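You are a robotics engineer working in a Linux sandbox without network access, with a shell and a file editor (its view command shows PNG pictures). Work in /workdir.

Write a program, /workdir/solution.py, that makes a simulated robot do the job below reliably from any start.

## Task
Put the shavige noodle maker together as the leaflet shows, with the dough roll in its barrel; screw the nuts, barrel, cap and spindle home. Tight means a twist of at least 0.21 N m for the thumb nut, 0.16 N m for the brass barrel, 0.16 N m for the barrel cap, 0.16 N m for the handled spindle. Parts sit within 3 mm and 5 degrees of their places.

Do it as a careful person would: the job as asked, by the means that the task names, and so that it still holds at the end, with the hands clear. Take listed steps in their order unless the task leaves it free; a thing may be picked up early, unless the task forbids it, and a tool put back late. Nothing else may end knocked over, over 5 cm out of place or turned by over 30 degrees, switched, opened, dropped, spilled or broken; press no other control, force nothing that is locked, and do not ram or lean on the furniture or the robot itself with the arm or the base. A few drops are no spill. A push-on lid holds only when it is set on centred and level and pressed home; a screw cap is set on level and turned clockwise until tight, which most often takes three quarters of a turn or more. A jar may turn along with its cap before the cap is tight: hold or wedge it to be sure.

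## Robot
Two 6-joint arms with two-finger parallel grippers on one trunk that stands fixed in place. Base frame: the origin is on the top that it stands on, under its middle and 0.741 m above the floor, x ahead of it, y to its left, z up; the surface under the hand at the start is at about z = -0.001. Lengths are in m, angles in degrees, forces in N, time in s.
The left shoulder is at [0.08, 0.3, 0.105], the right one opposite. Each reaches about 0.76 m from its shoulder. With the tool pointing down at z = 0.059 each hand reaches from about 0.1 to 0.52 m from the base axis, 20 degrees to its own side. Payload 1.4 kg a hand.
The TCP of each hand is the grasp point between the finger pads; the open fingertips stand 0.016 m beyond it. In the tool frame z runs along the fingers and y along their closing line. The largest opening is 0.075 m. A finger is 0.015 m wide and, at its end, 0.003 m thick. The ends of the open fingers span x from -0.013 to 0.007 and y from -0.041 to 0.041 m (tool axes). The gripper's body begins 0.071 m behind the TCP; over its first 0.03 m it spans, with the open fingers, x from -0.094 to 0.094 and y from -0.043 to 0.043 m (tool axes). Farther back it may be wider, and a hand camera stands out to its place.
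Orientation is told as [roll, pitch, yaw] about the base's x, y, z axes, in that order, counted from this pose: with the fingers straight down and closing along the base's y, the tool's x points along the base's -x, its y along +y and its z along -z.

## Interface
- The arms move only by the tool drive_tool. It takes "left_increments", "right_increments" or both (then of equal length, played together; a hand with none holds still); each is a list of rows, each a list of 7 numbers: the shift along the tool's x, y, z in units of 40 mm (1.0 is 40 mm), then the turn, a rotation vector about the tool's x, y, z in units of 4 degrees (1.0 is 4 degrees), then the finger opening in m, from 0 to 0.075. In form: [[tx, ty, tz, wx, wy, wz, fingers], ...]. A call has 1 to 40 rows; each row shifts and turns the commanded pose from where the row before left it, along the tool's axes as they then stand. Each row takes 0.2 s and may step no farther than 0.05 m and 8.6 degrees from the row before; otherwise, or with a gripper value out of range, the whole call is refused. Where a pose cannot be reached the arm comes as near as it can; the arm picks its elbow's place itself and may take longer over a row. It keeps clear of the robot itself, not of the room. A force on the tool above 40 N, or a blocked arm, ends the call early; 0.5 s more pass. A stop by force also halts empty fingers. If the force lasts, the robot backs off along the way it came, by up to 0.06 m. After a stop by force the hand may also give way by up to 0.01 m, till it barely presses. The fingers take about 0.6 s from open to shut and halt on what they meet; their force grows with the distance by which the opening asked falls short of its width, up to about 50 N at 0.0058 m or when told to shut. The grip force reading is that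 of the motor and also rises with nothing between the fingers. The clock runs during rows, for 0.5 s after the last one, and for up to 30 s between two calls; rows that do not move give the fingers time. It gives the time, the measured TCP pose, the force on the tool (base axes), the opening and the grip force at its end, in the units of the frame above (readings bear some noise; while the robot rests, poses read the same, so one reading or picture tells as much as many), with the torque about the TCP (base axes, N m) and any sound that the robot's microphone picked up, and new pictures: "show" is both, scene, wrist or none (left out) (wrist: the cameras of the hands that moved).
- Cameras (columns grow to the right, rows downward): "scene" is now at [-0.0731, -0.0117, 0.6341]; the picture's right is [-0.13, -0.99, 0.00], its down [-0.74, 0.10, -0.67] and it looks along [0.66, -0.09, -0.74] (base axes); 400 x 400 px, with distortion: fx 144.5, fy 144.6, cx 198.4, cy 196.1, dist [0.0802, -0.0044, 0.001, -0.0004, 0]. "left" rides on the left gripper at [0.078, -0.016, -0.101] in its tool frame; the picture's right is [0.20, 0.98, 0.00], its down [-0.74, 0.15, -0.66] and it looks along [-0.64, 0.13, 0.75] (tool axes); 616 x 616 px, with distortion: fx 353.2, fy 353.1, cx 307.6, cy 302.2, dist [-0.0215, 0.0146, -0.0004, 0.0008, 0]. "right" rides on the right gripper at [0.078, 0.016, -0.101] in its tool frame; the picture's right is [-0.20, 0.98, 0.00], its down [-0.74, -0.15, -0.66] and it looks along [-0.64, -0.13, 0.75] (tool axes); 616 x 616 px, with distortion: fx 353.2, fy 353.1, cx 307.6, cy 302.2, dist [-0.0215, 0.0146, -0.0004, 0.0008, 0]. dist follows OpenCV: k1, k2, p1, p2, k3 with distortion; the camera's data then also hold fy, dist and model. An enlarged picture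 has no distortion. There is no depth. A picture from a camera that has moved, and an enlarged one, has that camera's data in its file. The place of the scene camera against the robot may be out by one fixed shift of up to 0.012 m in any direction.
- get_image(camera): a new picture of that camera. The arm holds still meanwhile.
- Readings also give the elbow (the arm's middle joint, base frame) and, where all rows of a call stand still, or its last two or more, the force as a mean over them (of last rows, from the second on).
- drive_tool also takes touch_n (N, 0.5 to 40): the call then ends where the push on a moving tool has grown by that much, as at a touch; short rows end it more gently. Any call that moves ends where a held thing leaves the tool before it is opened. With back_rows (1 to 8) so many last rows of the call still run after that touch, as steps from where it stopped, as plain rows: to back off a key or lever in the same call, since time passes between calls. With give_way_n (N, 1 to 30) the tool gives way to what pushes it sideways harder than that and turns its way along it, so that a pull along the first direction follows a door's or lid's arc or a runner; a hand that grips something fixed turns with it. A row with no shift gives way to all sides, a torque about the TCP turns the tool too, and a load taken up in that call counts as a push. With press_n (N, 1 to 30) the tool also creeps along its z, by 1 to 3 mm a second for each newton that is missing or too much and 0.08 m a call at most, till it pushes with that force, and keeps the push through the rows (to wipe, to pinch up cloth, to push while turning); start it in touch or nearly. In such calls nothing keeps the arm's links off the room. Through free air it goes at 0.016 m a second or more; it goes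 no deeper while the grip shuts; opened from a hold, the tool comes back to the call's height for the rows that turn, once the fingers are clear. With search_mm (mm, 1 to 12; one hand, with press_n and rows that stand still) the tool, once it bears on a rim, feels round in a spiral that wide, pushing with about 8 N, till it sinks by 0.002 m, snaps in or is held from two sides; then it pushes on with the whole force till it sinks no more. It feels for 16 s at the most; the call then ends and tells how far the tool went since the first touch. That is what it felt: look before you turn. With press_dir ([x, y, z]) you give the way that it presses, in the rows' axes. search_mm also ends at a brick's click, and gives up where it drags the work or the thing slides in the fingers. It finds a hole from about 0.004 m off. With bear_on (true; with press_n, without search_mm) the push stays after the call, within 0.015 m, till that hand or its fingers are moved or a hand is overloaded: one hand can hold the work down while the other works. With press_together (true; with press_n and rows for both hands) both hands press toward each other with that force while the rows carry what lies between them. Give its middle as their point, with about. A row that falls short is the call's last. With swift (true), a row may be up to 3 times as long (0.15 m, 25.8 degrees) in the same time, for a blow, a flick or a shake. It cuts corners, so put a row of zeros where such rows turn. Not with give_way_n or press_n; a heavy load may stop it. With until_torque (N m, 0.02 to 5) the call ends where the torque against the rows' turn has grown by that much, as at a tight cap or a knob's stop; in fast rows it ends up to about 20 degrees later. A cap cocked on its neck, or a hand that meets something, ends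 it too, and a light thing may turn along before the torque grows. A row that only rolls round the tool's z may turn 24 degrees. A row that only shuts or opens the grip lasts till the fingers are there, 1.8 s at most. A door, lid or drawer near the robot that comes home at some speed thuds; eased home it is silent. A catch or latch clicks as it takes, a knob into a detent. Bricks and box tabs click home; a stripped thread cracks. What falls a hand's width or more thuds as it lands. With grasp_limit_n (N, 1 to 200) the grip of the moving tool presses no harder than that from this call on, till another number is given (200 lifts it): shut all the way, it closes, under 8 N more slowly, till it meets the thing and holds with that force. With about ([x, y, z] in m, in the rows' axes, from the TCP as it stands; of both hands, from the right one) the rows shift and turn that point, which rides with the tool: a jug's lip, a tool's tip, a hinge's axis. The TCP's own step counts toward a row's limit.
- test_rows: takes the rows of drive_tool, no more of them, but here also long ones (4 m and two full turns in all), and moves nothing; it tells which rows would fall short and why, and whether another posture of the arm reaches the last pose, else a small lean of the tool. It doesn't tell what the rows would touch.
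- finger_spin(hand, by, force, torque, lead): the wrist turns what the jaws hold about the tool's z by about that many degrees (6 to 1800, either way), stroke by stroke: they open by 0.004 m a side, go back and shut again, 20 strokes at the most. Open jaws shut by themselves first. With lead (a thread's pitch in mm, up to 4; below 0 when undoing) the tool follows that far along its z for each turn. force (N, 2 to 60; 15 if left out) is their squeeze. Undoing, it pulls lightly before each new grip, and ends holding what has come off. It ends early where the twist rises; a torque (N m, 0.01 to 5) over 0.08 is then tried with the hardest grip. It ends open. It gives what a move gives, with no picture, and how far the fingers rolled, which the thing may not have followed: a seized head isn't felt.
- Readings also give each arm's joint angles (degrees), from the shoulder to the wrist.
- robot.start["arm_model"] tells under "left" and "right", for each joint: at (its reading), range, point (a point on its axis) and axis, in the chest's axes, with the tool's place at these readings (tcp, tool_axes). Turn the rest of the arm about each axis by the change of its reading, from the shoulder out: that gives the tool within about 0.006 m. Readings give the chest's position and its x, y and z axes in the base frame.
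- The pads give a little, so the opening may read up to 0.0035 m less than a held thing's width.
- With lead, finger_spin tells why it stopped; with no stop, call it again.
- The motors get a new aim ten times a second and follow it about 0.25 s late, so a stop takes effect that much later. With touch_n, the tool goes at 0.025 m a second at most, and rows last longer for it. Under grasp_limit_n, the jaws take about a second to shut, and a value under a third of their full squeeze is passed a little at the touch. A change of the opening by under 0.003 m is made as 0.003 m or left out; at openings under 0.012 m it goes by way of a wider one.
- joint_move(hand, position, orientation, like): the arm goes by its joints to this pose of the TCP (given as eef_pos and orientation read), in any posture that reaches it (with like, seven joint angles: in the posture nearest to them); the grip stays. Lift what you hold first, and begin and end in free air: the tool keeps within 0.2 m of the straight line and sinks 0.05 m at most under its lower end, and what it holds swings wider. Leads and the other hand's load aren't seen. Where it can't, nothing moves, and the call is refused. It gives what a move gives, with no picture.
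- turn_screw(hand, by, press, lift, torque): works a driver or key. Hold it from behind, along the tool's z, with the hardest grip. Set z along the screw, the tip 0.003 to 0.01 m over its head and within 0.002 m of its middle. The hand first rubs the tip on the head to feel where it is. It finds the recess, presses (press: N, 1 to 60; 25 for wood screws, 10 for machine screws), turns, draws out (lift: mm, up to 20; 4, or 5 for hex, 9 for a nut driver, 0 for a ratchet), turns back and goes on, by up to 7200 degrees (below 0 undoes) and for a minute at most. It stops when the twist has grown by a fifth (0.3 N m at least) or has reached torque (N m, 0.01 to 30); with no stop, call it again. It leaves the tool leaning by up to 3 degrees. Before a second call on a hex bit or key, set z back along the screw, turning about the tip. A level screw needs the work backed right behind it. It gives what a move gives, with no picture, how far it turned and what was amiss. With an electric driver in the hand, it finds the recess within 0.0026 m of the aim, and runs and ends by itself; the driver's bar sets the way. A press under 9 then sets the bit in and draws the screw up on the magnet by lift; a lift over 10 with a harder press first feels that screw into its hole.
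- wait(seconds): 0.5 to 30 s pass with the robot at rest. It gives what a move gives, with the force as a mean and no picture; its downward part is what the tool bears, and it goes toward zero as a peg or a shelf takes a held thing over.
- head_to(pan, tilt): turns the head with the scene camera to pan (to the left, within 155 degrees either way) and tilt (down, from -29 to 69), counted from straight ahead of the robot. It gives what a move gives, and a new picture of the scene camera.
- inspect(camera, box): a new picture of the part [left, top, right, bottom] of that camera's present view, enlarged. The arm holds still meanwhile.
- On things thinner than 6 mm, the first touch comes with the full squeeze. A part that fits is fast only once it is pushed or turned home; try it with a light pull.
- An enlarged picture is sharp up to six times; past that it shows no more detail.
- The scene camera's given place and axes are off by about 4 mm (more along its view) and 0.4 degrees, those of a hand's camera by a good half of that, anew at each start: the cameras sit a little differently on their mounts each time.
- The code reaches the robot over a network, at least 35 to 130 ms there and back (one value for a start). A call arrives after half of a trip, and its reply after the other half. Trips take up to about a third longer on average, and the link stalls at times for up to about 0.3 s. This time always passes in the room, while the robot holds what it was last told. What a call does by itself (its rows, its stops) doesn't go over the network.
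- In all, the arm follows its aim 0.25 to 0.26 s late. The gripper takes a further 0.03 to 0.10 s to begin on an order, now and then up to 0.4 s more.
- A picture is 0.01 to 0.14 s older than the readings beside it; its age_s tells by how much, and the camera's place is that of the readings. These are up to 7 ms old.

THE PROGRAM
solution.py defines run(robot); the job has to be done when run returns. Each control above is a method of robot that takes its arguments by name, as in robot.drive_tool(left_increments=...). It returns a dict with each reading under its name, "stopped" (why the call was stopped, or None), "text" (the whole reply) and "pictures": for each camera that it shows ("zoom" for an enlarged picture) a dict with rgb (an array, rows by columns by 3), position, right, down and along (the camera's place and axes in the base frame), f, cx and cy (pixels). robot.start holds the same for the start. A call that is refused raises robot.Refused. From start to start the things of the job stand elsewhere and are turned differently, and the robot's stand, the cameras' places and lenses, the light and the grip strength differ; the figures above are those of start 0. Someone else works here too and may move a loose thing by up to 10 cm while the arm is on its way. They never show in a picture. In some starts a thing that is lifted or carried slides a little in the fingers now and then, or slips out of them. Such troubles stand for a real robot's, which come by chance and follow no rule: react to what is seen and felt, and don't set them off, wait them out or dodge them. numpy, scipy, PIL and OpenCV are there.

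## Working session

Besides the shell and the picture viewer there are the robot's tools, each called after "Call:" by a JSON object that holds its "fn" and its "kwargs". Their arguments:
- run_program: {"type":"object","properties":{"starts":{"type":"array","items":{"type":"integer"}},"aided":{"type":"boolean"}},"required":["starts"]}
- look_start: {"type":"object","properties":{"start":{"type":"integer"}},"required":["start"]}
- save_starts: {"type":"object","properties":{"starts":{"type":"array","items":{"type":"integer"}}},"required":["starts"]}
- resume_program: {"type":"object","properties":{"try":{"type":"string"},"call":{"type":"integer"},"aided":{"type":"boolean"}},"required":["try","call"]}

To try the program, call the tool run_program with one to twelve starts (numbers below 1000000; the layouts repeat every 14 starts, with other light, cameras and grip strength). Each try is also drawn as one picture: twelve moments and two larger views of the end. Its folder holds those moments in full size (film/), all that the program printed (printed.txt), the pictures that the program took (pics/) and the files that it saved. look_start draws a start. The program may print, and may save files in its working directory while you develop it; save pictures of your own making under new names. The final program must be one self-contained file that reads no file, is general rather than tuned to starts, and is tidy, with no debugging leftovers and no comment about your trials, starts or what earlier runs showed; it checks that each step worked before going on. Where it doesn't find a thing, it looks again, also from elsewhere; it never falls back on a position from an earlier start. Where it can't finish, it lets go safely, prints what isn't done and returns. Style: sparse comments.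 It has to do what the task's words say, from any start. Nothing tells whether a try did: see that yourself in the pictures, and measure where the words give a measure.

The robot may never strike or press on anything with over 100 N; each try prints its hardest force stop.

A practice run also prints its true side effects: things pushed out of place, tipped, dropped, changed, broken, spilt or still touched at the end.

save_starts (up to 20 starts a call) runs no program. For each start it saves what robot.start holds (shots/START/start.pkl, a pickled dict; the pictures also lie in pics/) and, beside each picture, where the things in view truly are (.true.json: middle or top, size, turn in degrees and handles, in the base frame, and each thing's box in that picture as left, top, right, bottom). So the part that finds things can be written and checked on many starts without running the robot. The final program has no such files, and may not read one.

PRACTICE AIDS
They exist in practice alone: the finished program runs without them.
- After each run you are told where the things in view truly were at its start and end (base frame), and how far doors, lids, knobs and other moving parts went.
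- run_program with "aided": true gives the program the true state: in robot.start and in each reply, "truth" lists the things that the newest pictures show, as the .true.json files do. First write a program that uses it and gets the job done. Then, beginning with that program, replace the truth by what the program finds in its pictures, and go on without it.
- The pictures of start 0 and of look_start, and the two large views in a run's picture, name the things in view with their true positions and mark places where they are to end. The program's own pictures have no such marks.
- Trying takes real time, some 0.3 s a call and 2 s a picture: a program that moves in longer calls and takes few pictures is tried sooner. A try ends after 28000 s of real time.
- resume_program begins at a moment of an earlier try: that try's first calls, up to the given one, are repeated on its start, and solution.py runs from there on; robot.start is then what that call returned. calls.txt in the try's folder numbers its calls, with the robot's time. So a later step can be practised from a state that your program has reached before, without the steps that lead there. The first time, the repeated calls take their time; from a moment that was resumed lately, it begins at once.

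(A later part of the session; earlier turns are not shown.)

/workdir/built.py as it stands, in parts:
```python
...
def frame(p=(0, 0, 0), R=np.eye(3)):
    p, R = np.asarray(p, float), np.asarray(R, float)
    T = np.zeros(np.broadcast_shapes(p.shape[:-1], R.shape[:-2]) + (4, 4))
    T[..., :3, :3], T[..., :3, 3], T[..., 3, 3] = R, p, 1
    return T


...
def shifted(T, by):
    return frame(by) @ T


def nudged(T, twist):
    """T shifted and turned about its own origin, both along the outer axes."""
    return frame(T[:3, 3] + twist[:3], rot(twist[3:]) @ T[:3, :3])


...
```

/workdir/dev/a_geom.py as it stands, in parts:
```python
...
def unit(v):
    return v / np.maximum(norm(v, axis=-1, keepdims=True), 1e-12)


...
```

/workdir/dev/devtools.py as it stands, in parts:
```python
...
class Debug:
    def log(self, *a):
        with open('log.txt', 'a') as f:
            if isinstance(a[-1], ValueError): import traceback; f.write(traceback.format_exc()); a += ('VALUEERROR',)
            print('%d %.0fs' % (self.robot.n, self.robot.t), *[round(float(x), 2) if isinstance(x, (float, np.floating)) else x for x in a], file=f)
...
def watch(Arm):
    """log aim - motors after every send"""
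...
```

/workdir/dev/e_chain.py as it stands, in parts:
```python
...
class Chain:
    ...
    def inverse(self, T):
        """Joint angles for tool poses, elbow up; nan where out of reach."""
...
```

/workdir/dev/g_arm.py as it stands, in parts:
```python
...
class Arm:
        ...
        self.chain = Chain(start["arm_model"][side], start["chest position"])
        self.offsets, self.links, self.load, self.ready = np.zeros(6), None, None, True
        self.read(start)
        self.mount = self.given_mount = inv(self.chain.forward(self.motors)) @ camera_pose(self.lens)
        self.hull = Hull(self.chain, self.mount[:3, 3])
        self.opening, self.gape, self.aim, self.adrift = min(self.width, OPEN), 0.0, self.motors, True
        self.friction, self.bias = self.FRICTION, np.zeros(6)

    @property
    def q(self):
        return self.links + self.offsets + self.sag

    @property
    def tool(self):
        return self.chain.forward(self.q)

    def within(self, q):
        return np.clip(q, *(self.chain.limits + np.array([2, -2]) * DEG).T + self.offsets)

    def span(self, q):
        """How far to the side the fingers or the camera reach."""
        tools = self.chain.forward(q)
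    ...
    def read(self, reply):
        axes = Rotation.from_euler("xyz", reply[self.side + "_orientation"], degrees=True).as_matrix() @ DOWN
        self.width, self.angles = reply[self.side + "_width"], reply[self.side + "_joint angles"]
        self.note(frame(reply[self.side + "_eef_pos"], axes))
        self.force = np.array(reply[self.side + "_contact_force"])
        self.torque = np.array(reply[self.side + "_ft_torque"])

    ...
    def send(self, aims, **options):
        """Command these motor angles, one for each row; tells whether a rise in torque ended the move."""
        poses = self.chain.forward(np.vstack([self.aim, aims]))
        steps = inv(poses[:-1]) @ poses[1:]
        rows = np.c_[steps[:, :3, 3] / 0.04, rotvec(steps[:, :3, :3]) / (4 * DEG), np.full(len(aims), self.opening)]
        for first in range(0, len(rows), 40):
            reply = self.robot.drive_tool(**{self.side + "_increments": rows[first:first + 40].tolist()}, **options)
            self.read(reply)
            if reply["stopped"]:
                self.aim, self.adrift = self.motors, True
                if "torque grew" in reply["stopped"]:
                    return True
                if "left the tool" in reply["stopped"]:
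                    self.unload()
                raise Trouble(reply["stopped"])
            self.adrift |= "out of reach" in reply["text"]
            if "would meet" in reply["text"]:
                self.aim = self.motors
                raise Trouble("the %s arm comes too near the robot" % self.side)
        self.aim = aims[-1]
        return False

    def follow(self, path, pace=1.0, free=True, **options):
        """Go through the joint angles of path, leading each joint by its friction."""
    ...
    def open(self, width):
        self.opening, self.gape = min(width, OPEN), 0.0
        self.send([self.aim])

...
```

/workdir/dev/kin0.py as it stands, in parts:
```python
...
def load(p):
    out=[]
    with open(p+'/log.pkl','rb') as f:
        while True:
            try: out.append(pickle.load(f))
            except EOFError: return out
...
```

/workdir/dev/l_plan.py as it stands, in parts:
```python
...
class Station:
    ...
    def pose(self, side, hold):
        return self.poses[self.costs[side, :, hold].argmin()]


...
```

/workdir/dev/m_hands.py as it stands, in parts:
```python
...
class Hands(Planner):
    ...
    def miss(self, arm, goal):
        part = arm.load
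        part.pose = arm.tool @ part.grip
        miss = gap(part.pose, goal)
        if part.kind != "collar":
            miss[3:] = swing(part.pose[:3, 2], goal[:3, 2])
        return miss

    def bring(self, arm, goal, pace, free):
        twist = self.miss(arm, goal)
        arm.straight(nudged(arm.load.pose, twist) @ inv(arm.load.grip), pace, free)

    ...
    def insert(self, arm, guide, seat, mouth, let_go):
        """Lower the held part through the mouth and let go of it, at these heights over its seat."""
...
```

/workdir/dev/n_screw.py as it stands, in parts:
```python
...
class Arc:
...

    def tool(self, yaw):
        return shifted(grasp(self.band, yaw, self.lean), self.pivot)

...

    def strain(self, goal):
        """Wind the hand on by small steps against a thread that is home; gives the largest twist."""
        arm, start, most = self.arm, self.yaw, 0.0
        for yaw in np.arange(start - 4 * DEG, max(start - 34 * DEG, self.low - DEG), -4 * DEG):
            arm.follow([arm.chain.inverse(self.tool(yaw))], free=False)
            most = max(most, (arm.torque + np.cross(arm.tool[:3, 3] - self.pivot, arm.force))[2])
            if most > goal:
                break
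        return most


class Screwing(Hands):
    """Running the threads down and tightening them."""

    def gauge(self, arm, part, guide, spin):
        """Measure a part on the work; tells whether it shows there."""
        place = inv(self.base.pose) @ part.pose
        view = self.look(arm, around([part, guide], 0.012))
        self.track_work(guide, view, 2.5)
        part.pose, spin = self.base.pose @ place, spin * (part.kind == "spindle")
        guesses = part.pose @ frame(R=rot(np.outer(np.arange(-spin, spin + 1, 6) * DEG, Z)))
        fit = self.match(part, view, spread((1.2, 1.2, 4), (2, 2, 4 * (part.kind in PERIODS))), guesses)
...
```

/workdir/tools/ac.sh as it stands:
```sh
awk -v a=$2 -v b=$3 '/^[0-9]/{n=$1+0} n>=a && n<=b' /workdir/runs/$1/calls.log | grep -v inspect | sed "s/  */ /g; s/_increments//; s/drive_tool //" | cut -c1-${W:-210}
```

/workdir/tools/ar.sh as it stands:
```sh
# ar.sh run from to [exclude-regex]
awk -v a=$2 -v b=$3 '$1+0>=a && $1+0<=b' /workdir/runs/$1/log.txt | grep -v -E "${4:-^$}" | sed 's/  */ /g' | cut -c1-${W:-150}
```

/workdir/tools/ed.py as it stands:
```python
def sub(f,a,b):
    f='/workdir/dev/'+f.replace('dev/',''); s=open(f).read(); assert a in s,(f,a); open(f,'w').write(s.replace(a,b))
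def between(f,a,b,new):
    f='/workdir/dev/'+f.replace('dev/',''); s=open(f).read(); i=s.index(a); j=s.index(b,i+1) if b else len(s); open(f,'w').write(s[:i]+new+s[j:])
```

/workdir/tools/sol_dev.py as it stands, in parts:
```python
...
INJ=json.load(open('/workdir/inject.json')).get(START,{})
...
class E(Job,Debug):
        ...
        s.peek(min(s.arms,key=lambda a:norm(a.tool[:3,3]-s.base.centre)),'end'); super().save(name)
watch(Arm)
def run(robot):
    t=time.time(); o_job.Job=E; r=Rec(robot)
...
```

```bash
cd /workdir; sh tools/ar.sh 050_start43 516 536 | cut -c1-130; sh tools/ac.sh 050_start43 519 532 | grep -v inspect | cut -c1-200
```

```text
518 890s strain barrel 0.39 77.51
519 898s stroke -176.72 47.8 [-6.44 3.4 38.75] [-0.1 -1.1 0. ] [0.03 0.05 1.04]
524 906s strain barrel 0.68 119.71
524 906s stroke -196.72 48.3 [-2.52 -0.42 36.3 ] [-7.5 -3.2 0.5] [ 0.26 -0.61 0.68]
527 909s target collar score 0.19 seen 0.31 [-1.41 -1.64 -0.04 0.06 -0.12 -0.14]
527 909s TROUBLE the collar is not where it was
528 910s TROUBLE the right arm did not get where it was sent
531 920s arrived [ 0.89 -0.14 -2.32 -0.19 0.42 -0.14] 
532 920s work 0.82 [ -5.43 6.84 2. 0.14 -0.08 -34.07]
533 925s arrived [-0.36 1.59 3.6 0.13 -0.84 0.15] 
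534 925s target collar score 0.77 seen 0.34 [-0.41 -1.51 0.2 -0.19 -0.11 -0.14]
534 925s gauge barrel score 0.85 seen 0.99 [ 0.18 0.17 0.98 0.36 0.36 -0. ]
534 925s off seat barrel [ 0.01 -0.02 -0.24] 0.48
534 925s height -0.24
534 925s wind barrel right 0.0 -119.47 120.53
535 928s arrived [ 0.28 -0.32 1.39 -0.2 -0.26 -0.03] 
536 928s target collar score 0.77 seen 0.32 [ 0.17 0.89 -0.88 0.37 -0.04 -0.01]
519 898.5 {'right': 40, 'until_torque': 0.25} None 
 lag [-0.71 -0.66 0.41 -0.84 -0.13 7.17] [ 6.79 -4.98 1.63 0.05 -1.57 -7.87] q [ -7. 3. 102. 76. 94. 94.] F [-0.1 -1.1 0. ]
520 899.4 {'right': 1} None 
 lag [-0.45 -0.72 0.51 -0.77 -0.21 1.55] [ 1.93 -2.21 1.41 0.09 -1.1 -2. ] q [ -7. 4. 101. 76. 94. 100.] F [1.3 0.6 1.4]
521 902.5 {'right': 12, 'swift': True} None 
 lag [-0.36 -0.82 0.09 -0.15 -0.38 0.7 ] [-0.77 -1.05 3.26 0.52 -0.85 -1.04] q [ 8. 2. 103. 75. 92. -115.] F [5.5 1.6 2. ]
522 904.0 {'right': 1, 'grasp_limit_n': 50} None 
 lag [-0.33 -0.76 -0.13 -0.77 -0.85 0.58] [ 2.64 0.91 3.83 1.07 -1.57 -0.89] q [ 8. 2. 104. 76. 93. -115.] F [1.5 1.4 1.1]
523 905.0 {'right': 40, 'until_torque': 0.25} stopped in row 3 (right hand): the torque grew by the amount asked; the commanded pose is now the measured one stopped in row 3 (right hand): the torque g
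 lag [-15.93 0.49 -1. -1.41 0.27 215.4 ] [ -1.22 0.04 -2.07 -1.32 7.23 128.37] q [ 8. 2. 103. 76. 93. -114.] F [-0.3 -0.5 -0.6]
524 905.9 {'right': 2} None 
 lag [ 0.05 1.11 -0.97 -0.91 -0.79 3.42] [ 5.66 2.33 -1.2 0.91 -0.82 -3.36] q [ 8. 2. 103. 76. 93. -113.] F [-7.5 -3.2 0.5]
525 907.3 {'right': 1} None right hand out of reach, approached as far as the arm can: row 1 (row 1: the arm can't take that pose from this posture; short by 0.0 m and 4.0 degrees)
 lag [ 0.01 1.18 -1.01 -0.98 -0.93 3.47] [ 6.07 2.53 -1.39 1.05 -0.86 -3.45] q [ 8. 2. 103. 76. 93. -113.] F [-0.8 0.4 -0.1]
526 908.9 {'right': 5} None 
 lag [-0.19 -1.38 0.26 -0.24 -0.46 3.16] [-4.11 -1.23 4.82 0.99 -1.43 -3.28] q [ 8. -2. 94. 83. 93. -117.] F [-1.3 -0.6 -2.9]
528 909.9 {'right': 4} None right hand out of reach, approached as far as the arm can: row 1 (row 1: joint 6 at its end (1 is at the shoulder); short by 0.004 m and 1.0 degrees)
 lag [-0.25 -6.43 -3.83 -0.34 -0.03 1.86] [ -2.73 -1.92 51.36 1.83 -10.59 -2. ] q [ 9. -3. 94. 83. 93. -118.] F [ 1.6 -0.5 -1.4]
529 911.3 {'right': 4} None 
 lag [-0.34 0.18 -0.2 -0.44 -0.2 0.24] [ 2.26 -0.91 0.74 0.34 -0.43 -0.5 ] q [ 9. -10. 90. 83. 94. -116.] F [-1.3 -1.3 -5.1]
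530 912.2 joint_move {'hand': 'right', 'position': [0.35600025322413914, -0.3049990504703909, 0.24170062941923706], 'orientation': [-12.999999999999986, 10.100000000000009, 123.00000000000001], 'like'
531 919.8 {'right': 35} None 
 lag [-0.05 -0.4 0.42 -0.63 -0.27 0.58] [ 1.17 0.35 0.39 0.37 -0.68 -0.5 ] q [ -5. -23. 111. 75. 93. 104.] F [3. 2.1 2.2]
```

```bash
cd /workdir; for s in 43 47 52 46 49 55; do echo == $s; grep "PEEK\|tamp\|off seat [pd]" runs/050_start$s/log.txt | tr -s ' ' | sed 's/sieve \[[^]]*\] t0 //' | cut -c1-150 | grep -v "PEEK [a-z]* *$" | head -22 | grep -v "PEEK held.*t0 barrel.*XX"; done
```

```text
== 43
545 938s PEEK end dough [ 462. -484. 18.] t7 piston [ 510. -654. 11.] t0 barrel [ 351. -298. 116.] t0
563 960s PEEK held dough [ 351. -298. 150.] t0 piston [ 510. -654. 11.] t0 barrel [ 351. -298. 116.] t0
566 967s PEEK released dough [ 351. -298. 116.] t9 piston [ 510. -654. 11.] t0 barrel [ 351. -298. 116.] t0
567 967s off seat dough [ 2.71 0.18 -3.71] 4.63
568 967s PEEK end dough [ 351. -298. 116.] t9 piston [ 510. -654. 11.] t0 barrel [ 351. -298. 116.] t0
586 986s tamp [-0.37 -0.25 -1.29 0.02 1.04 0. ] [2.8 0.7 3.8]
587 986s PEEK held dough [ 353. -298. 116.] t1 piston [ 352. -298. 146.] t1 barrel [ 351. -298. 116.] t0
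590 989s PEEK released dough [ 353. -298. 116.] t3 piston [ 350. -298. 147.] t3 barrel [ 351. -298. 116.] t0
591 989s off seat piston [-0.54 0.35 -0.18] 2.89
592 989s PEEK end dough [ 353. -298. 116.] t3 piston [ 350. -298. 147.] t3 barrel [ 351. -298. 116.] t0
617 1012s PEEK held dough [ 353. -298. 116.] t3 piston [ 350. -298. 147.] t3 barrel [ 351. -298. 116.] t0
620 1014s PEEK released dough [ 353. -298. 116.] t3 piston [ 350. -298. 147.] t3 barrel [ 351. -298. 116.] t0
688 1127s PEEK end dough [ 348. -286. 116.] t4 piston [ 346. -284. 147.] t4 barrel [ 347. -285. 116.] t0
703 1161s PEEK held dough [ 348. -286. 116.] t4 piston [ 346. -284. 147.] t4 barrel [ 347. -285. 116.] t0
706 1164s PEEK released dough [ 348. -286. 116.] t4 piston [ 346. -284. 147.] t4 barrel [ 347. -285. 116.] t0
736 1218s PEEK held dough [ 348. -286. 116.] t4 piston [ 346. -284. 147.] t4 barrel [ 347. -285. 116.] t0
739 1220s PEEK released dough [ 348. -286. 116.] t4 piston [ 346. -284. 147.] t4 barrel [ 347. -285. 116.] t0
815 1318s PEEK end dough [ 348. -286. 116.] t4 piston [ 346. -284. 147.] t4 barrel [ 347. -285. 116.] t0
== 47
486 841s PEEK end piston [ 144. -652. 11.] t0 barrel [ 299. -340. 116.] t0
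508 864s PEEK held dough [ 300. -340. 149.] t0 piston [ 144. -652. 11.] t0 barrel [ 299. -340. 116.] t0
511 871s PEEK released dough [ 298. -340. 116.] t9 piston [ 144. -652. 11.] t0 barrel [ 299. -340. 116.] t0
512 871s off seat dough [ 2.82 0.86 -3.37] 6.29
513 871s PEEK end dough [ 298. -340. 116.] t9 piston [ 144. -652. 11.] t0 barrel [ 299. -340. 116.] t0
532 890s tamp [-0.6 0.45 -0.13 -0.15 0.69 0. ] [3.1 0.4 5. ]
533 890s PEEK held piston [ 299. -340. 145.] t1 barrel [ 299. -340. 116.] t0
536 892s PEEK released piston [ 298. -340. 147.] t2 barrel [ 299. -340. 116.] t0
537 892s off seat piston [-0.58 0.06 -0.25] 2.59
538 892s PEEK end piston [ 298. -340. 147.] t2 barrel [ 299. -340. 116.] t0
567 917s PEEK held piston [ 298. -340. 147.] t4 barrel [ 299. -340. 116.] t0
570 920s PEEK released piston [ 298. -340. 147.] t4 barrel [ 299. -340. 116.] t0
619 1008s PEEK end piston [ 298. -340. 147.] t4 barrel [ 299. -340. 116.] t0
750 1297s PEEK held piston [ 298. -340. 147.] t4
753 1299s PEEK released piston [ 298. -340. 147.] t4
781 1348s PEEK held piston [ 298. -340. 147.] t4 barrel [ 299. -340. 116.] t0
784 1351s PEEK released piston [ 298. -340. 147.] t4
863 1448s PEEK end piston [ 298. -340. 147.] t5
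== 52
497 862s PEEK end dough [ 446. -312. 12.] t0 piston [ 160. -649. 7.] t0 barrel [ 323. -337. 111.] t0
516 883s PEEK held dough [ 324. -337. 142.] t1 piston [ 160. -649. 7.] t0 barrel [ 323. -337. 111.] t0
519 890s PEEK released dough [ 323. -338. 112.] t6 piston [ 160. -649. 7.] t0 barrel [ 322. -337. 111.] t0
520 890s off seat dough [ 3.02 -0.86 -2.44] 5.42
521 890s PEEK end dough [ 323. -337. 112.] t7 piston [ 160. -649. 7.] t0 barrel [ 322. -337. 111.] t0
539 910s tamp [-0.81 0.04 -1.11 0.19 0.52 0. ] [ 1.8 -0.2 2.6]
540 910s PEEK held dough [ 324. -339. 111.] t0 piston [ 323. -337. 142.] t0 barrel [ 322. -337. 111.] t0
543 913s PEEK released dough [ 323. -338. 112.] t2 piston [ 322. -337. 142.] t2 barrel [ 322. -337. 111.] t0
544 913s off seat piston [-0.96 0.17 0.09] 2.37
545 913s PEEK end dough [ 323. -338. 112.] t2 piston [ 322. -337. 142.] t2 barrel [ 322. -337. 111.] t0
561 930s PEEK held dough [ 323. -338. 112.] t2 piston [ 322. -337. 142.] t2 barrel [ 322. -337. 111.] t0
564 933s PEEK released dough [ 323. -338. 112.] t2 piston [ 322. -337. 142.] t2 barrel [ 322. -337. 111.] t0
597 1004s PEEK end dough [ 323. -338. 112.] t2 piston [ 322. -337. 142.] t2 barrel [ 322. -337. 111.] t0
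690 1156s PEEK held dough [ 323. -338. 112.] t2 piston [ 322. -337. 142.] t2 barrel [ 322. -337. 111.] t0
693 1158s PEEK released dough [ 323. -338. 112.] t2 piston [ 322. -337. 142.] t2 barrel [ 322. -337. 111.] t0
772 1258s PEEK end dough [ 323. -338. 112.] t2 piston [ 322. -336. 142.] t2 barrel [ 322. -337. 111.] t0
== 46
475 843s PEEK end dough [ 352. -438. 17.] t8 piston [ 635. -596. 9.] t0 barrel [ 329. -255. 114.] t0
497 866s PEEK held dough [ 328. -255. 149.] t0 piston [ 635. -596. 9.] t0 barrel [ 329. -255. 114.] t0
500 868s PEEK released dough [ 328. -255. 114.] t9 piston [ 635. -596. 9.] t0 barrel [ 329. -255. 114.] t0
501 868s off seat dough [ 2.6 -0.21 -3.71] 4.85
502 868s PEEK end dough [ 328. -255. 114.] t9 piston [ 635. -596. 9.] t0 barrel [ 329. -255. 114.] t0
556 915s tamp [-6.28 -0.98 -0.52 0.65 -3.47 -0.01] [0.3 0. 3.5]
559 916s tamp [ 1.53 -0.45 -2.53 -0.83 0.07 0. ] [3.8 1.2 1.5]
562 918s tamp [-1.25 -0.66 -1.62 -0.48 0.14 0. ] [-4.3 -1. -1.7]
565 919s tamp [-1.11 -0.53 -1.42 -0.16 0.16 0. ] [-0.6 0.7 -0.5]
566 919s PEEK held dough [ 329. -255. 114.] t6 piston [ 328. -255. 145.] t6 barrel [ 329. -255. 114.] t0
569 922s PEEK released dough [ 329. -255. 114.] t5 piston [ 328. -255. 145.] t5 barrel [ 329. -255. 114.] t0
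573 932s off seat piston [-0.14 0.93 -0.14] 5.34
576 937s off seat piston [0.19 1.21 0.07] 5.38
594 954s tamp [-0.84 -0.37 -0.05 -0.67 1.92 0. ] [4.8 1.7 6.6]
596 955s tamp [-0.58 -0.1 -0.66 -0.21 0.14 -0. ] [-4.6 -0.6 -3.9]
597 955s PEEK held dough [ 331. -255. 114.] t0 piston [ 329. -255. 144.] t0 barrel [ 329. -255. 114.] t0
600 958s PEEK released dough [ 330. -255. 114.] t3 piston [ 328. -256. 145.] t3 barrel [ 329. -255. 114.] t0
601 958s off seat piston [-0.69 -0.2 -0.04] 2.53
602 958s PEEK end dough [ 330. -255. 114.] t3 piston [ 328. -256. 145.] t3 barrel [ 329. -255. 114.] t0
674 1049s PEEK held dough [ 330. -255. 114.] t3 piston [ 328. -256. 145.] t3 barrel [ 329. -255. 114.] t0
677 1052s PEEK released dough [ 330. -255. 114.] t3 piston [ 328. -256. 145.] t3 barrel [ 329. -255. 114.] t0
721 1132s PEEK end dough [ 330. -255. 114.] t3 piston [ 328. -255. 145.] t3 barrel [ 329. -255. 114.] t0
== 49
565 1065s PEEK end dough [482. -58. 17.] t0 barrel [333. -35. 116.] t0
584 1098s PEEK held dough [334. -35. 151.] t0 barrel [333. -35. 116.] t0
587 1101s PEEK released dough [334. -35. 117.] t0 barrel [333. -35. 116.] t0
588 1101s off seat dough [-0.09 -0.79 -1.24] 0.31
589 1101s PEEK end dough [334. -35. 117.] t0 barrel [333. -35. 116.] t0
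610 1124s tamp [-0.58 -0.49 -1.26 -0.86 1.25 -0. ] [3.7 2.4 3.3]
612 1125s tamp [ 0.49 0.7 -1.37 0.07 0.43 -0. ] [-3.7 -2.8 -1.5]
613 1125s PEEK held dough [334. -35. 116.] t0 piston [332. -35. 147.] t0 barrel [333. -35. 116.] t0
616 1128s PEEK released dough [334. -35. 117.] t1 piston [332. -34. 147.] t1 barrel [333. -35. 116.] t0
617 1128s off seat piston [-0.75 0.39 -0.02] 1.43
618 1128s PEEK end dough [334. -35. 117.] t1 piston [332. -34. 147.] t1 barrel [333. -35. 116.] t0
635 1148s PEEK held dough [334. -35. 117.] t1 barrel [333. -35. 116.] t0
638 1150s PEEK released dough [334. -35. 117.] t1 barrel [333. -35. 116.] t0
690 1264s PEEK end dough [333. -34. 117.] t2 barrel [332. -34. 116.] t0
704 1310s PEEK held dough [333. -34. 117.] t2 barrel [332. -34. 116.] t0
707 1313s PEEK released dough [333. -34. 117.] t2 barrel [332. -34. 116.] t0
758 1367s PEEK held dough [334. -34. 117.] t2 barrel [332. -34. 116.] t0
761 1371s PEEK released dough [334. -34. 117.] t2 barrel [332. -34. 116.] t0
859 1502s PEEK end dough [333. -34. 117.] t3 barrel [332. -34. 116.] t0
== 55
571 1048s PEEK end dough [ 494. -188. 21.] t0 piston [ 285. -280. 11.] t0 barrel [341. -24. 116.] t0
591 1081s PEEK held dough [342. -24. 149.] t0 piston [ 285. -280. 11.] t0 barrel [341. -24. 116.] t0
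594 1084s PEEK released dough [341. -25. 117.] t9 piston [ 285. -280. 11.] t0 barrel [341. -24. 116.] t0
595 1084s off seat dough [ 2.51 -0.21 -2.86] 5.26
596 1084s PEEK end dough [341. -25. 117.] t9 piston [ 285. -280. 11.] t0 barrel [341. -24. 116.] t0
618 1106s tamp [-0.44 -0.81 -0.75 -0.68 0.6 0. ] [2.6 2.5 4.2]
619 1106s PEEK held dough [342. -23. 116.] t1 piston [342. -24. 146.] t1 barrel [341. -24. 116.] t0
622 1109s PEEK released dough [342. -23. 116.] t2 piston [340. -25. 147.] t2 barrel [341. -24. 116.] t0
623 1109s off seat piston [-0.86 0.19 -0.17] 2.28
624 1109s PEEK end dough [342. -23. 116.] t2 piston [340. -25. 147.] t2 barrel [341. -24. 116.] t0
650 1134s PEEK held dough [342. -23. 116.] t2 piston [340. -25. 147.] t2 barrel [341. -24. 116.] t0
653 1137s PEEK released dough [342. -23. 116.] t2 piston [340. -25. 147.] t2 barrel [341. -24. 116.] t0
701 1240s PEEK end dough [342. -23. 116.] t3 piston [341. -25. 147.] t3 barrel [341. -24. 116.] t0
718 1290s PEEK held dough [342. -23. 116.] t3 piston [341. -25. 147.] t3 barrel [341. -24. 116.] t0
721 1293s PEEK released dough [342. -23. 116.] t3 piston [341. -25. 147.] t3 barrel [341. -24. 116.] t0
759 1362s PEEK held dough [342. -23. 116.] t3 piston [341. -25. 147.] t3 barrel [341. -24. 116.] t0
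762 1365s PEEK released dough [342. -23. 116.] t3 piston [341. -25. 147.] t3 barrel [341. -24. 116.] t0
863 1518s PEEK end dough [342. -23. 116.] t3 piston [341. -25. 147.] t3 barrel [341. -24. 116.] t0
```

```bash
cd /workdir; sh tools/ar.sh 050_start47 544 568 "held cap|check|miss" | cut -c1-110; echo; sh tools/ar.sh 050_start43 495 519 | cut -c1-110;  sh tools/ac.sh 050_start43 508 519 | cut -c1-150; sh tools/ar.sh 050_start43 640 690 | cut -c1-110
```

```text
545 903s shut 57.8
547 908s arrived [ 1.16 -1.3 0.42 -0.19 -0.61 -0.26] 
548 908s target barrel score 0.83 seen 0.59 [ 0.35 -0.37 -0.3 0.03 -0.32 -0. ]
550 909s target barrel score 0.79 seen 0.54 [-0.39 0.1 -0.03 0.14 0.39 0. ]
550 909s align [ 0.54 -0.91 -4.34 -0.09 0.23 0. ]
552 910s target barrel score 0.79 seen 0.45 [-0.09 -0.18 0.3 0.1 0.24 0. ]
552 910s align [ 0.01 -0.32 -0.8 0.21 -0.51 -0. ]
554 911s target barrel score 0.77 seen 0.44 [-0.08 -0.15 -0.03 -0.05 0.11 0. ]
554 911s enter [ 1.03 -0.17 1.63 -0.62 -2.66 -0.01] [-2.5 0.6 0.4]
556 912s target barrel score 0.78 seen 0.43 [ 0.08 -0.29 0.37 0.02 -0.03 0. ]
556 912s enter [ 0.98 -0.25 1.44 -0.69 -3.55 -0.01] [-1.9 0.4 1.5]
558 913s target barrel score 0.81 seen 0.32 [ 0.35 0.25 -0.19 -0.12 -0.53 -0. ]
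558 913s enter [ 0.71 -0.14 1.4 -0.93 -4.39 -0.01] [-3.7 1.4 -2.3]
560 914s target barrel score 0.82 seen 0.43 [ 0.39 -0.36 -0.17 -0.26 -0.09 -0. ]
561 914s target barrel score 0.79 seen 0.49 [-0.21 0.14 -0.3 0.2 0.28 0. ]
561 914s align [ 0.84 0.57 -3.26 -0.02 0.11 0. ]
563 916s target barrel score 0.77 seen 0.45 [-0.73 0.5 0.34 0.15 0.39 0. ]
563 916s align [ 0.22 0.01 -0.15 -0.34 -0.2 0. ]
565 916s target barrel score 0.79 seen 0.44 [ 0.2 -0.5 0. -0.02 0.05 0. ]
565 916s enter [ 0.89 -0.23 2.72 0.19 0.66 0. ] [-2.2 1.3 -0.9]
566 917s lowered [ 1.49 -0.66 -0.44 -0.02 -0. 0. ] [-2.6 0.5 -5.3]
567 917s PEEK held sieve [ 299. -340. 92.] t0 piston [ 298. -340. 147.] t4 barrel [ 299. -340. 116.] t0

498 852s stroke 480.18 48.1 [ 0.71 3.52 39.4 ] [ 1.2 -0.8 0.6] [ 0.12 0.18 -0.03]
502 864s stroke 241.32 48.8 [ 0.77 3.81 39.49] [6.3 0.4 2.1] [-0.12 -0.07 0.1 ]
506 875s stroke 45.69 48.5 [-0.69 1.14 39.72] [3.8 0.2 2.7] [0.07 0.15 0.11]
518 890s strain barrel 0.39 77.51
519 898s stroke -176.72 47.8 [-6.44 3.4 38.75] [-0.1 -1.1 0. ] [0.03 0.05 1.04]
508 879.1 {'right': 11, 'swift': True} None 
 lag [-0.21 -0.94 0.56 -0.31 -0.16 -0.45] [-1.26 -0.66 1.85 0.23 -0.65 0.24] q [ 8. 2. 103. 76. 92. -114.] F [3.5 1.3 2.1]
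509 880.6 {'right': 1, 'grasp_limit_n': 50} None 
 lag [-0.28 -0.86 0.33 -0.53 -0.32 -0.53] [ 0.64 -0.29 2.49 0.44 -0.99 0.26] q [ 8. 2. 103. 76. 92. -113.] F [3.1 2.4 0.9]
510 882.0 {'right': 40, 'until_torque': 0.25} stopped in row 4 (right hand): the torque grew by the amount asked; the commanded pose is now the measur
 lag [-16.23 -1.41 1.35 -1.05 1.21 201.46] [ -3.44 -1.35 -3.67 -2.73 7.89 142.03] q [ 9. 4. 101. 76. 92. -100.] F [1.2 1.1 1.7]
511 883.1 {'right': 2} None 
 lag [ 0.23 1.03 -0.59 -0.11 0.71 1.78] [ 2.32 -0.67 -1.63 -0.73 0.13 -1.55] q [ 9. 5. 100. 76. 93. -98.] F [-6.5 -0.5 -0.6]
512 884.1 {'right': 2} None 
 lag [ 0.08 1.06 -0.64 -0.03 0.49 1.65] [ 2.2 -0.74 -1.79 -0.53 0.23 -1.56] q [ 9. 5. 100. 76. 93. -93.] F [-4.6 -1.2 0.5]
513 885.0 {'right': 2} None 
 lag [ 0.02 1.1 -0.66 0.07 0.54 1.72] [ 1.8 -1.17 -1.89 -0.59 0.33 -1.7 ] q [ 9. 6. 99. 76. 92. -90.] F [-4.6 -1.9 -0.3]
514 886.0 {'right': 2} None 
 lag [ 0.07 0.97 -0.53 -0.1 0.44 1.64] [ 1.95 -0.53 -1.95 -0.46 0.18 -1.57] q [ 9. 7. 98. 76. 93. -86.] F [-7.2 -2.3 1.1]
515 887.0 {'right': 2} None 
 lag [-0.05 1.12 -0.7 -0.31 0.4 2.28] [ 3.03 -0.76 -2.05 -0.39 -0.06 -2.33] q [ 9. 7. 97. 76. 93. -82.] F [-6.5 -1.1 0. ]
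516 887.9 {'right': 2} None 
 lag [-0.22 1.21 -0.84 -0.01 0.4 2.67] [ 2.11 -1.6 -1.89 -0.41 0.15 -2.89] q [ 9. 8. 97. 76. 93. -79.] F [-2. -0.4 1.3]
517 888.9 {'right': 2} None 
 lag [-0.45 1.18 -0.84 0.09 0.09 2.71] [ 1.49 -1.83 -2.1 -0.11 0.27 -3.16] q [ 8. 8. 96. 77. 93. -75.] F [-6.3 -0.8 -0.3]
518 889.9 {'right': 2} None 
 lag [-0.51 1.08 -0.72 -0.05 -0.11 2.56] [ 1.59 -1.47 -2.36 0.1 0.18 -3.07] q [ 8. 9. 95. 77. 93. -71.] F [-1.8 -0.5 -0.7]
519 898.5 {'right': 40, 'until_torque': 0.25} None 
 lag [-0.71 -0.66 0.41 -0.84 -0.13 7.17] [ 6.79 -4.98 1.63 0.05 -1.57 -7.87] q [ -7. 3. 102. 76. 94. 94.] F [-0.1 -1.1 0. ]
643 1059s stroke 380.5 58.9 [-0.56 0.48 13.4 ] [-4.8 -2.3 0.2] [ 0.23 -0.33 0.07]
647 1068s stroke 240.53 58.9 [-1.04 0.87 14.01] [-5.2 -1.9 0.4] [ 0.12 -0.02 0.09]
651 1076s stroke 100.95 58.4 [-0.61 0.56 13.48] [-2. -0.8 -0.2] [0.03 0.25 0.08]
655 1084s stroke 45.67 57.7 [-0.58 0. 13.59] [ 1.4 -1.8 0.4] [0.07 0.09 0.1 ]
667 1097s strain cap 0.32 34.08
668 1101s stroke -77.27 57.7 [-5.84 13.45 15.23] [-6.2 0. -5.4] [ 0.33 -0.32 1.02]
670 1105s TROUBLE the right arm did not get where it was sent
672 1108s arrived [-0.18 -0.86 1.15 -0.09 0.19 -0.31] 
673 1108s target barrel score 0.17 seen 0.24 [ 0.35 7.78 1.13 0.26 0.03 -0. ]
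673 1108s TROUBLE the barrel is not where it was
674 1111s arrived [ 1.83 -0.02 1.26 0.14 -0.13 0.01] 
675 1111s work 0.79 [-5.69 13.12 1.3 0.13 0.13 53.42]
676 1116s arrived [-0.33 -2.15 1.08 -0.15 -0.31 -0.14] 
677 1116s target barrel score 0.78 seen 0.28 [ 1.5 -1.15 0.48 -0.25 0.2 -0. ]
677 1116s gauge cap score 0.85 seen 1.00 [-0.36 -0.19 0.53 0.55 -0.38 -0. ]
677 1116s off seat cap [-0.28 0.39 0.13] 0.38
677 1116s height 0.13
677 1116s wind cap right 10.0 -71.68 78.32
678 1118s arrived [-0.31 -0.4 0.07 0.05 0.07 0.17] 
679 1118s target barrel score 0.75 seen 0.33 [-0.33 1.16 -0.86 0.28 0.14 -0. ]
684 1124s strain cap 0.76 77.95
684 1124s stroke -4.58 58.2 [-0.61 -0.1 14.33] [-1. 0.5 -0.1] [-0.1 -0.32 0.76]
687 1127s target barrel score 0.80 seen 0.39 [ 0.52 0.02 -0.07 -0.28 -0.17 0. ]
687 1127s gauge cap score 0.79 seen 1.00 [ 0.02 -0.69 0.64 0.24 -0.03 0. ]
687 1127s height 0.78
688 1127s PEEK end dough [ 348. -286. 116.] t4 piston [ 346. -284. 147.] t4 barrel [ 347. -285. 116.] t0
688 1127s SAVE 13
688 1127s STEP 13 spindle
688 1127s move spindle stop 1 lean -127.5 16.6 cost 1.35 3.14 0.33 25.28
690 1145s arrived [-5.37 1.47 -3.6 0.29 0.95 -0.26] ADRIFT
```

```bash
cd /workdir; grep "^525 " runs/050_start43/calls.log | cut -c1-400; cat > tools/ent.py <<'E'
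# residuals at entering, along the camera's horizontal view
import sys,glob,pickle,re; sys.path.insert(0,'dev')
from a_geom import *
np.set_printoptions(precision=1,suppress=True,linewidth=200)
rows={}
for run in sorted(sum([glob.glob('runs/%s_*'%p) for p in sys.argv[1:]],[])):
    try: L=open(run+'/log.txt').read().split('\n')
    except: continue
    cnt=0
    for l in L:
        w=l.split()
        if len(w)<3: continue
        if w[2]=='STEP': kind=w[4]; cnt=0
        if w[2] in('enter','lowered','align'):
            m=np.array(re.search(r'\[(.*?)\]',l)[1].split(),float)
            if w[2]!='lowered':
                h=glob.glob(run+'/dbg/%04d_held_*'%int(w[0])) or glob.glob(run+'/dbg/%04d_held_*'%(int(w[0])-1))
                h=pickle.load(open(h[0],'rb')); hor=unit((h['fit'][:3,3]-h['pose'][:3,3])*(1,1,0))
            if w[2]=='enter': cnt+=1; e=m
            if w[2]=='lowered': rows.setdefault(kind,[]).append([cnt,e[:3]@hor,e[:3]@np.cross(Z,hor),e[2],m[:3]@hor,m[:3]@np.cross(Z,hor),m[2]]); cnt=0
for k,v in rows.items():
    v=np.array(v); print(k,len(v),'enter',np.median(v,0)[1:4],v.std(0)[1:4],'lowered',np.median(v,0)[4:],v.std(0)[4:],'pushes',''.join('%x'%min(c,15) for c in v[:,0].astype(int)))
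E
python tools/ent.py 042 045 050
```

```text
525 907.3 drive_tool {'right_increments': 1} None right hand out of reach, approached as far as the arm can: row 1 (row 1: the arm can't take that pose from this posture; short by 0.0 m and 4.0 degrees)
cup 18 enter [-0.4 -0.1  3.7] [0.6 0.4 0.4] lowered [-0.1 -0.3 -0.3] [0.6 0.4 0.2] pushes 111111111111111112
leg 54 enter [ 0.1 -0.   4.8] [0.6 0.2 1.3] lowered [0.1 0.1 0. ] [0.6 0.4 0.6] pushes 112121111111111222121113111111121111111111121112111112
collar 18 enter [ 0.3 -0.   5. ] [0.4 0.2 1.5] lowered [ 0.1  0.1 -0.8] [0.5 0.5 0.4] pushes 211112111111111111
nut 53 enter [ 0.2 -0.   5.2] [0.5 0.4 1.3] lowered [ 0.1 -0.2 -0.4] [0.6 0.5 0.4] pushes 11112211111112212111112112121112112112111111111111111
sieve 17 enter [ 0.  -0.1  3.2] [0.4 0.2 0.4] lowered [ 0.1  0.  -0.8] [0.4 0.5 0.6] pushes 52116111114111112
barrel 20 enter [0.1 0.  5.4] [0.8 0.5 2.1] lowered [-0.5 -0.2 -1. ] [1.1 0.6 2.3] pushes 13111111111111112111
dough 17 enter [0.6 0.1 5.7] [1.  0.3 1. ] lowered [ 0.1 -0.2  1. ] [0.6 0.5 0.9] pushes 11111111111111111
piston 21 enter [ 0.1 -0.   4.3] [0.8 0.2 1.9] lowered [ 0.4 -0.3  0.7] [0.7 0.4 0.6] pushes 212131223722121711111
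cap 17 enter [ 0.6 -0.   2.8] [0.3 0.1 0.2] lowered [ 0.8 -0.1 -0.4] [0.4 0.3 0.3] pushes 11114121111114112
spindle 17 enter [-0.4  0.   3.9] [1.  0.4 0.5] lowered [ 0.1 -0.   0.1] [0.6 0.4 1. ] pushes 41111114111111111
```

```bash
cd /workdir; sh tools/ar.sh 050_start46 503 566 "check|miss|target|side" | cut -c1-100; sh tools/ar.sh 050_start47 619 760 "check|miss|target|side|arrived" | cut -c1-130 | head -40
```

```text
503 874s arrived [-2.33 1.36 -6.67 0.62 1.17 0.02] ADRIFT
505 876s arrived [ 2.03 -1.34 2.06 -0.32 -0.48 -0.07] 
509 880s shut 12.5
511 885s arrived [-0.11 -0.38 2.52 0.27 -0.64 0.11] 
512 885s held piston score 0.84 seen 0.92 [ 1.1 0.26 -0.28 0.18 0.45 -0. ]
514 887s held piston score 0.84 seen 0.92 [ 0.04 0.01 -0.01 0.02 -0.01 0. ]
514 887s align [-0.44 0.22 -5.63 -0.11 0.26 0. ]
516 888s held piston score 0.83 seen 0.92 [-0.14 -0.01 0.02 -0.01 0.09 0. ]
516 888s align [-0.05 -0.19 3.77 -0.03 -1.57 -0.01]
518 888s held piston score 0.83 seen 0.92 [ 0.04 -0.01 -0.01 -0. -0.04 -0. ]
518 888s align [-0.21 -0.15 -0.39 -0.05 -0.7 -0. ]
520 890s held piston score 0.84 seen 0.88 [ 0.01 0. 0.09 0.04 -0.46 -0. ]
520 890s enter [-0.97 -0.33 1.46 0.11 -1.4 -0.01] [-1.9 -0.5 5.8]
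522 890s held piston score 0.85 seen 0.92 [ 0.05 -0. -0.01 -0.01 -0.05 0. ]
522 890s enter [-1.03 -0.32 1.51 0.15 -1.34 -0.01] [-2.4 0.1 4.7]
524 891s held piston score 0.86 seen 0.92 [-0.02 0. 0.01 -0.01 0.01 0. ]
524 891s enter [-1.02 -0.28 1.53 0.16 -1.35 -0.01] [-2.6 -0.4 5.1]
526 893s held piston score 0.82 seen 0.91 [ 0.08 -0.01 -0.02 -0.01 -0.05 0. ]
527 893s held piston score 0.82 seen 0.92 [ 0. -0.01 0. -0.01 0.01 -0. ]
527 893s align [ 1.28 0.39 -2.47 0. -0.22 -0. ]
529 894s held piston score 0.82 seen 0.92 [-0.03 -0.01 0.01 -0.01 0.01 0. ]
529 894s align [-0.15 -0.21 0.28 -0.04 -0.94 -0. ]
531 895s held piston score 0.84 seen 0.91 [ 0.12 0.03 0.04 0.06 -0.65 -0. ]
531 895s enter [-0.94 0.06 1.68 0.16 -1.31 -0.01] [-3.6 -0.8 4.7]
533 896s held piston score 0.83 seen 0.92 [-0. -0. -0. 0.01 0.01 -0. ]
533 896s enter [-0.91 0.05 1.7 0.13 -1.33 -0.01] [-3.9 -1. 5.2]
535 897s held piston score 0.84 seen 0.92 [ 0. -0. 0.01 -0. -0.02 0. ]
535 897s enter [-0.87 0.03 1.71 0.08 -1.37 -0.01] [-4.5 0.1 4.7]
539 908s arrived [ 0.07 1.14 -2.36 0.34 0.7 0.17] 
541 909s held piston score 0.82 seen 0.91 [ 0.2 -0.01 -0.03 -0.06 -0.12 0. ]
542 909s cross piston score 0.85 seen 0.85 [ 0.11 -0. 0.74 -0. -0.03 -0. ]
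542 909s grip [-1.52 0.09 0.71 -0.07 -0.86 0.07]
543 909s held piston score 0.82 seen 0.92 [-0.12 0.01 -0.73 0. 0.03 -0. ]
544 909s cross piston score 0.84 seen 0.86 [ 0.13 -0. 0.73 -0. -0.02 0. ]
544 909s grip [-1.53 0.09 0.72 -0.07 -0.85 0.07]
544 909s align [ 0.65 1.31 -5.02 0.15 0.22 0. ]
546 911s held piston score 0.85 seen 0.92 [-0.29 0. -0.71 -0. 0.1 0. ]
547 911s cross piston score 0.76 seen 0.77 [ 0.54 -0.02 -0.71 -0.01 -0.21 -0. ]
547 911s grip [-0.74 0.05 1.92 -0.06 -0.96 0.06]
547 911s align [-0.75 0.16 2.33 -0.12 -1.1 -0.01]
549 912s held piston score 0.84 seen 0.92 [-0.56 -0. 0.72 -0.03 0.2 0. ]
550 912s cross piston score 0.79 seen 0.86 [ 0.52 -0.02 -0.52 -0.01 -0.18 -0. ]
550 912s grip [-0.85 0.03 1.75 -0.04 -0.94 0.04]
550 912s align [-0.14 -0.03 -0.73 -0.46 -0.48 -0. ]
552 914s held piston score 0.81 seen 0.69 [-0.57 0.03 0.54 0.04 0.19 -0. ]
553 914s cross piston score 0.82 seen 0.45 [ 0.36 -0.01 0.67 -0.01 -0.19 0. ]
553 914s grip [-1.51 0.08 0.71 -0.06 -0.93 0.06]
553 914s enter [-0.56 -0.05 3.02 -0.15 -2.21 -0.01] [ 0.4 -0.7 1.7]
554 915s lowered [-0.46 -0.06 0.24 -0.41 0.78 0. ] [0.3 0. 3.5]
555 915s held piston score 0.60 seen 0.19 [ 5.87 0.42 -1.33 -1.09 4.49 0.06]
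556 915s cross piston score 0.83 seen 0.03 [-2.66 0.07 -4.05 -0.17 -6.16 -0. ]
556 915s grip [-4.73 0.05 5.81 0.46 3.63 -0.49]
556 915s tamp [-6.28 -0.98 -0.52 0.65 -3.47 -0.01] [0.3 0. 3.5]
558 916s held piston score 0.58 seen 0.19 [-7.5 -0.21 0.48 0.56 1.37 0.04]
559 916s cross piston score 0.35 seen 0.04 [ 0.3 -0.01 -4.84 0.02 0.51 0. ]
559 916s grip [-0.25 0.35 -0.23 0.01 4.95 -0.02]
559 916s tamp [ 1.53 -0.45 -2.53 -0.83 0.07 0. ] [3.8 1.2 1.5]
561 918s held piston score 0.62 seen 0.16 [ 1.81 0.4 -0.13 -0.04 -0.08 -0.02]
562 918s cross piston score 0.00 seen 0.00 [ 0.19 -0.01 -5.01 0.02 0.67 0. ]
562 918s grip [-1.33 0.62 1.26 0.05 4.87 -0.04]
562 918s tamp [-1.25 -0.66 -1.62 -0.48 0.14 0. ] [-4.3 -1. -1.7]
564 919s held piston score 0.57 seen 0.15 [ 0.12 0.17 0.01 -0.04 -0.1 0.01]
565 919s cross piston score 0.00 seen 0.00 [ 0.48 -0.01 -4.43 0.13 5.56 -0. ]
565 919s grip [-1.43 0.78 1.36 0.08 4.78 -0.08]
565 919s tamp [-1.11 -0.53 -1.42 -0.16 0.16 0. ] [-0.6 0.7 -0.5]
566 919s PEEK held sieve [ 329. -255. 90.] t0 dough [ 329. -255. 114.] t6 piston [ 328. -255. 145.] 
619 1008s PEEK end sieve [ 299. -340. 92.] t0 piston [ 298. -340. 147.] t4 barrel [ 299. -340. 116.] t0
619 1008s SAVE 13
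619 1008s STEP 13 spindle
619 1008s TROUBLE no hand can bring the spindle to its place
650 1067s found spindle 0.74 [ 553.79 -654.73 7.98] [-0.92 -0.39 -0.01]
652 1077s examined spindle score 0.64 seen 1.00 [ 1.61 1.4 -0.39 -0.38 -0.95 0.04]
654 1083s examined spindle score 0.76 seen 1.00 [ 1.22 1.67 -1.54 -0.48 0.64 0.12]
654 1083s identify spindle 11.85 [ 555.51 -653.25 6.25] 89.4 [-3. -4. 9. 12.]
654 1083s TROUBLE no hand can bring the spindle to its place
684 1145s found spindle 0.65 [ 553.5 -654.5 7.69] [-0.92 -0.39 0.01]
686 1155s examined spindle score 0.65 seen 1.00 [ 1.97 1.55 -0.37 -0.06 -1.36 -0.09]
688 1161s examined spindle score 0.76 seen 1.00 [ 1.88 2.4 -1.13 -0.17 -0.11 0.02]
688 1161s identify spindle 11.78 [ 555.46 -652.96 6.33] 90.93 [-1. -4. 12. 12.]
688 1161s TROUBLE no hand can bring the spindle to its place
718 1223s found spindle 0.61 [ 498.77 -672.8 9.11] [0.92 0.39 0.07]
722 1234s examined spindle score 0.15 seen 1.00 [-1.61 -0.14 -0.3 -0.27 -0.07 -0.26]
726 1239s examined spindle score 0.47 seen 1.00 [-0.24 -1.11 -1.19 0.47 -0.44 0.24]
726 1239s identify spindle 6.56 [ 499.57 -674.54 6.35] 84.21 [-1. -2. 6. 7.]
726 1239s found spindle 0.45 [ 551.97 -651.82 7.97] [-0.93 -0.36 0.01]
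728 1246s examined spindle score 0.40 seen 1.00 [ 1.65 0.95 0.85 -0.61 0.77 -0.07]
730 1252s examined spindle score 0.75 seen 1.00 [ 2.37 0.53 -1.88 2.54 0.85 1.43]
730 1252s identify spindle 12.14 [ 554.96 -652.37 5.95] 86.64 [-3. -3. 12. 12.]
730 1252s move spindle stop 1 lean 30.0 16.6 cost 10.83 3.13 5.8 25.77
744 1284s shut 14.6
747 1294s held spindle score 0.50 seen 0.68 [ 3.1 6.04 2.77 2.65 1.56 -1.12]
748 1296s set down [ 0.72 -0.5 -2.01 0.26 0.26 -0.38]
750 1297s PEEK held sieve [ 299. -340. 92.] t0 piston [ 298. -340. 147.] t4
753 1299s PEEK released sieve [ 299. -340. 92.] t0 piston [ 298. -340. 147.] t4
754 1299s move spindle goal 1 lean 75.0 12.0 cost 3.9 3.08 9.27 0.0
760 1321s shut 11.1
```

```bash
cd /workdir; python - <<'E'
import sys; sys.path.insert(0,'tools')
from ed import *
between('n_screw.py','''    def strain(self, goal):''','''

class Screwing''','''    def strain(self, goal):
        """Wind the hand on by small steps for as long as the thread resists; gives the largest twist."""
        most = 0.0
        for count, yaw in enumerate(np.arange(self.yaw - 4 * DEG, self.low - DEG, -4 * DEG)):
            self.arm.follow([self.arm.chain.inverse(self.tool(yaw))], free=False)
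            most = max(most, self.twist)
            if most > goal or count > 6 and (most > 0.8 * goal or self.twist < 0.18):
                break
        return most
''')
sub('n_screw.py','''    def tool(self, yaw):
''','''    @property
    def twist(self):
        return (self.arm.torque + np.cross(self.arm.tool[:3, 3] - self.pivot, self.arm.force))[2]

    def tool(self, yaw):
''')
sub('g_arm.py','''            self.adrift |= "out of reach" in reply["text"]
            if "would meet"''','''            short |= "out of reach" in reply["text"]
            self.adrift |= short
            if "would meet"''')
sub('g_arm.py','''        for first in range(0, len(rows), 40):
''','''        short = False
        for first in range(0, len(rows), 40):
''')
sub('g_arm.py','''        self.aim = aims[-1]
        return False''','''        self.aim = self.motors if short else aims[-1]
        return False''')
E
grep -h "out of reach" runs/04[2-9]_*/calls.log runs/05*/calls.log | cut -c1-250
cat > dev/exp2.py <<'E'
from o_job import *
import json
def peek(s,arm,tag):
    r=s.robot.get_image(camera=arm.side); T={t['name'].split()[1]:t for t in r['truth'] if ' ' in t['name']}; b=np.array(T['barrel']['centre'])
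    s.log('PEEK',tag,*['%s %s t%s y%s'%(k,np.round((T[k]['centre']-b)*1000),T[k]['tilt'],T[k]['yaw']) for k in('dough','piston') if k in T],arm.force)
def tamp(s,arm,guide,seat):
    X=json.load(open('/workdir/exp.json')); seat=guide.pose@seat; lean=np.array(X['lean']+[0.])
    peek(s,arm,'lowered')
    for op in X['ops']:
        if op[0]=='go':
            s.bring(arm,shifted(seat,(lean*op[1]+Z*op[2])*MM),.3,False)
        if op[0]=='twist':
            tools=nudged(arm.load.pose,s.miss(arm,shifted(seat,(lean*op[1]+Z*op[2])*MM)))@frame(R=rot(np.outer(np.linspace(0,op[3],9)[1:]*DEG,Z)))@inv(arm.load.grip)
            arm.follow(arm.chain.inverse(tools),.5,False)
        s.log('at',-s.miss(arm,seat)/TWIST); peek(s,arm,str(op))
E
python - <<'E'
s=open('/workdir/tools/sol_dev.py').read()
if 'exp2' not in s:
    s=s.replace("watch(Arm)\n","""if 'exp' in INJ:
    import exp2; E.tamp=exp2.tamp; E.peek=exp2.peek
watch(Arm)
""")
open('/workdir/tools/sol_dev.py','w').write(s)
E
cp tools/sol_dev.py solution.py; grep "gauge dough\|SAVE 11" runs/050_start52/log.txt
echo '{"52":{"exp":1,"resume":"050_start52/state_11.pkl","until":12}}' > inject.json
```

```text
363 691.3 drive_tool {'right_increments': 5} None right hand out of reach, approached as far as the arm can: row 4 (row 4: the arm would meet the robot's body; short by 0.01 m and 0.0 degrees)
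368 697.8 drive_tool {'right_increments': 5} None right hand out of reach, approached as far as the arm can: row 3 (row 3: the arm would meet the robot's body; short by 0.009 m and 0.0 degrees)
372 712.6 drive_tool {'right_increments': 5} None right hand out of reach, approached as far as the arm can: row 3 (row 3: the arm would meet the robot's body; short by 0.007 m and 0.0 degrees)
381 750.2 drive_tool {'left_increments': 5} None left hand out of reach, approached as far as the arm can: row 3 (row 3: the arm would meet the robot's body; short by 0.008 m and 0.0 degrees)
389 788.6 drive_tool {'right_increments': 5} None right hand out of reach, approached as far as the arm can: row 4 (row 4: the arm would meet the robot's body; short by 0.007 m and 0.0 degrees)
595 1040.9 drive_tool {'right_increments': 1} None right hand out of reach, approached as far as the arm can: row 1 (row 1: the arm can't take that pose from this posture; short by 0.0 m and 3.0 degrees)
10 25.5 drive_tool {'right_increments': 5} None right hand out of reach, approached as far as the arm can: row 4 (row 4: the arm would meet the robot's body; short by 0.005 m and 0.0 degrees)
273 479.0 drive_tool {'right_increments': 1} None right hand out of reach, approached as far as the arm can: row 1 (row 1: the arm can't take that pose from this posture; short by 0.0 m and 5.0 degrees)
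881 1441.3 drive_tool {'left_increments': 1} None left hand out of reach, approached as far as the arm can: row 1 (row 1: the arm can't take that pose from this posture; short by 0.0 m and 4.0 degrees)
489 833.3 drive_tool {'right_increments': 1} None right hand out of reach, approached as far as the arm can: row 1 (row 1: the arm can't take that pose from this posture; short by 0.0 m and 4.0 degrees)
525 907.3 drive_tool {'right_increments': 1} None right hand out of reach, approached as far as the arm can: row 1 (row 1: the arm can't take that pose from this posture; short by 0.0 m and 4.0 degrees)
528 909.9 drive_tool {'right_increments': 4} None right hand out of reach, approached as far as the arm can: row 1 (row 1: joint 6 at its end (1 is at the shoulder); short by 0.004 m and 1.0 degrees)
542 936.8 drive_tool {'right_increments': 1} None right hand out of reach, approached as far as the arm can: row 1 (row 1: the arm can't take that pose from this posture; short by 0.0 m and 3.0 degrees)
520 890s    gauge dough score 0.89 seen 0.40 [ 2.78 -1.45 -2.45 -3.91 -3.75 -0.  ]
521 890s SAVE 11
```

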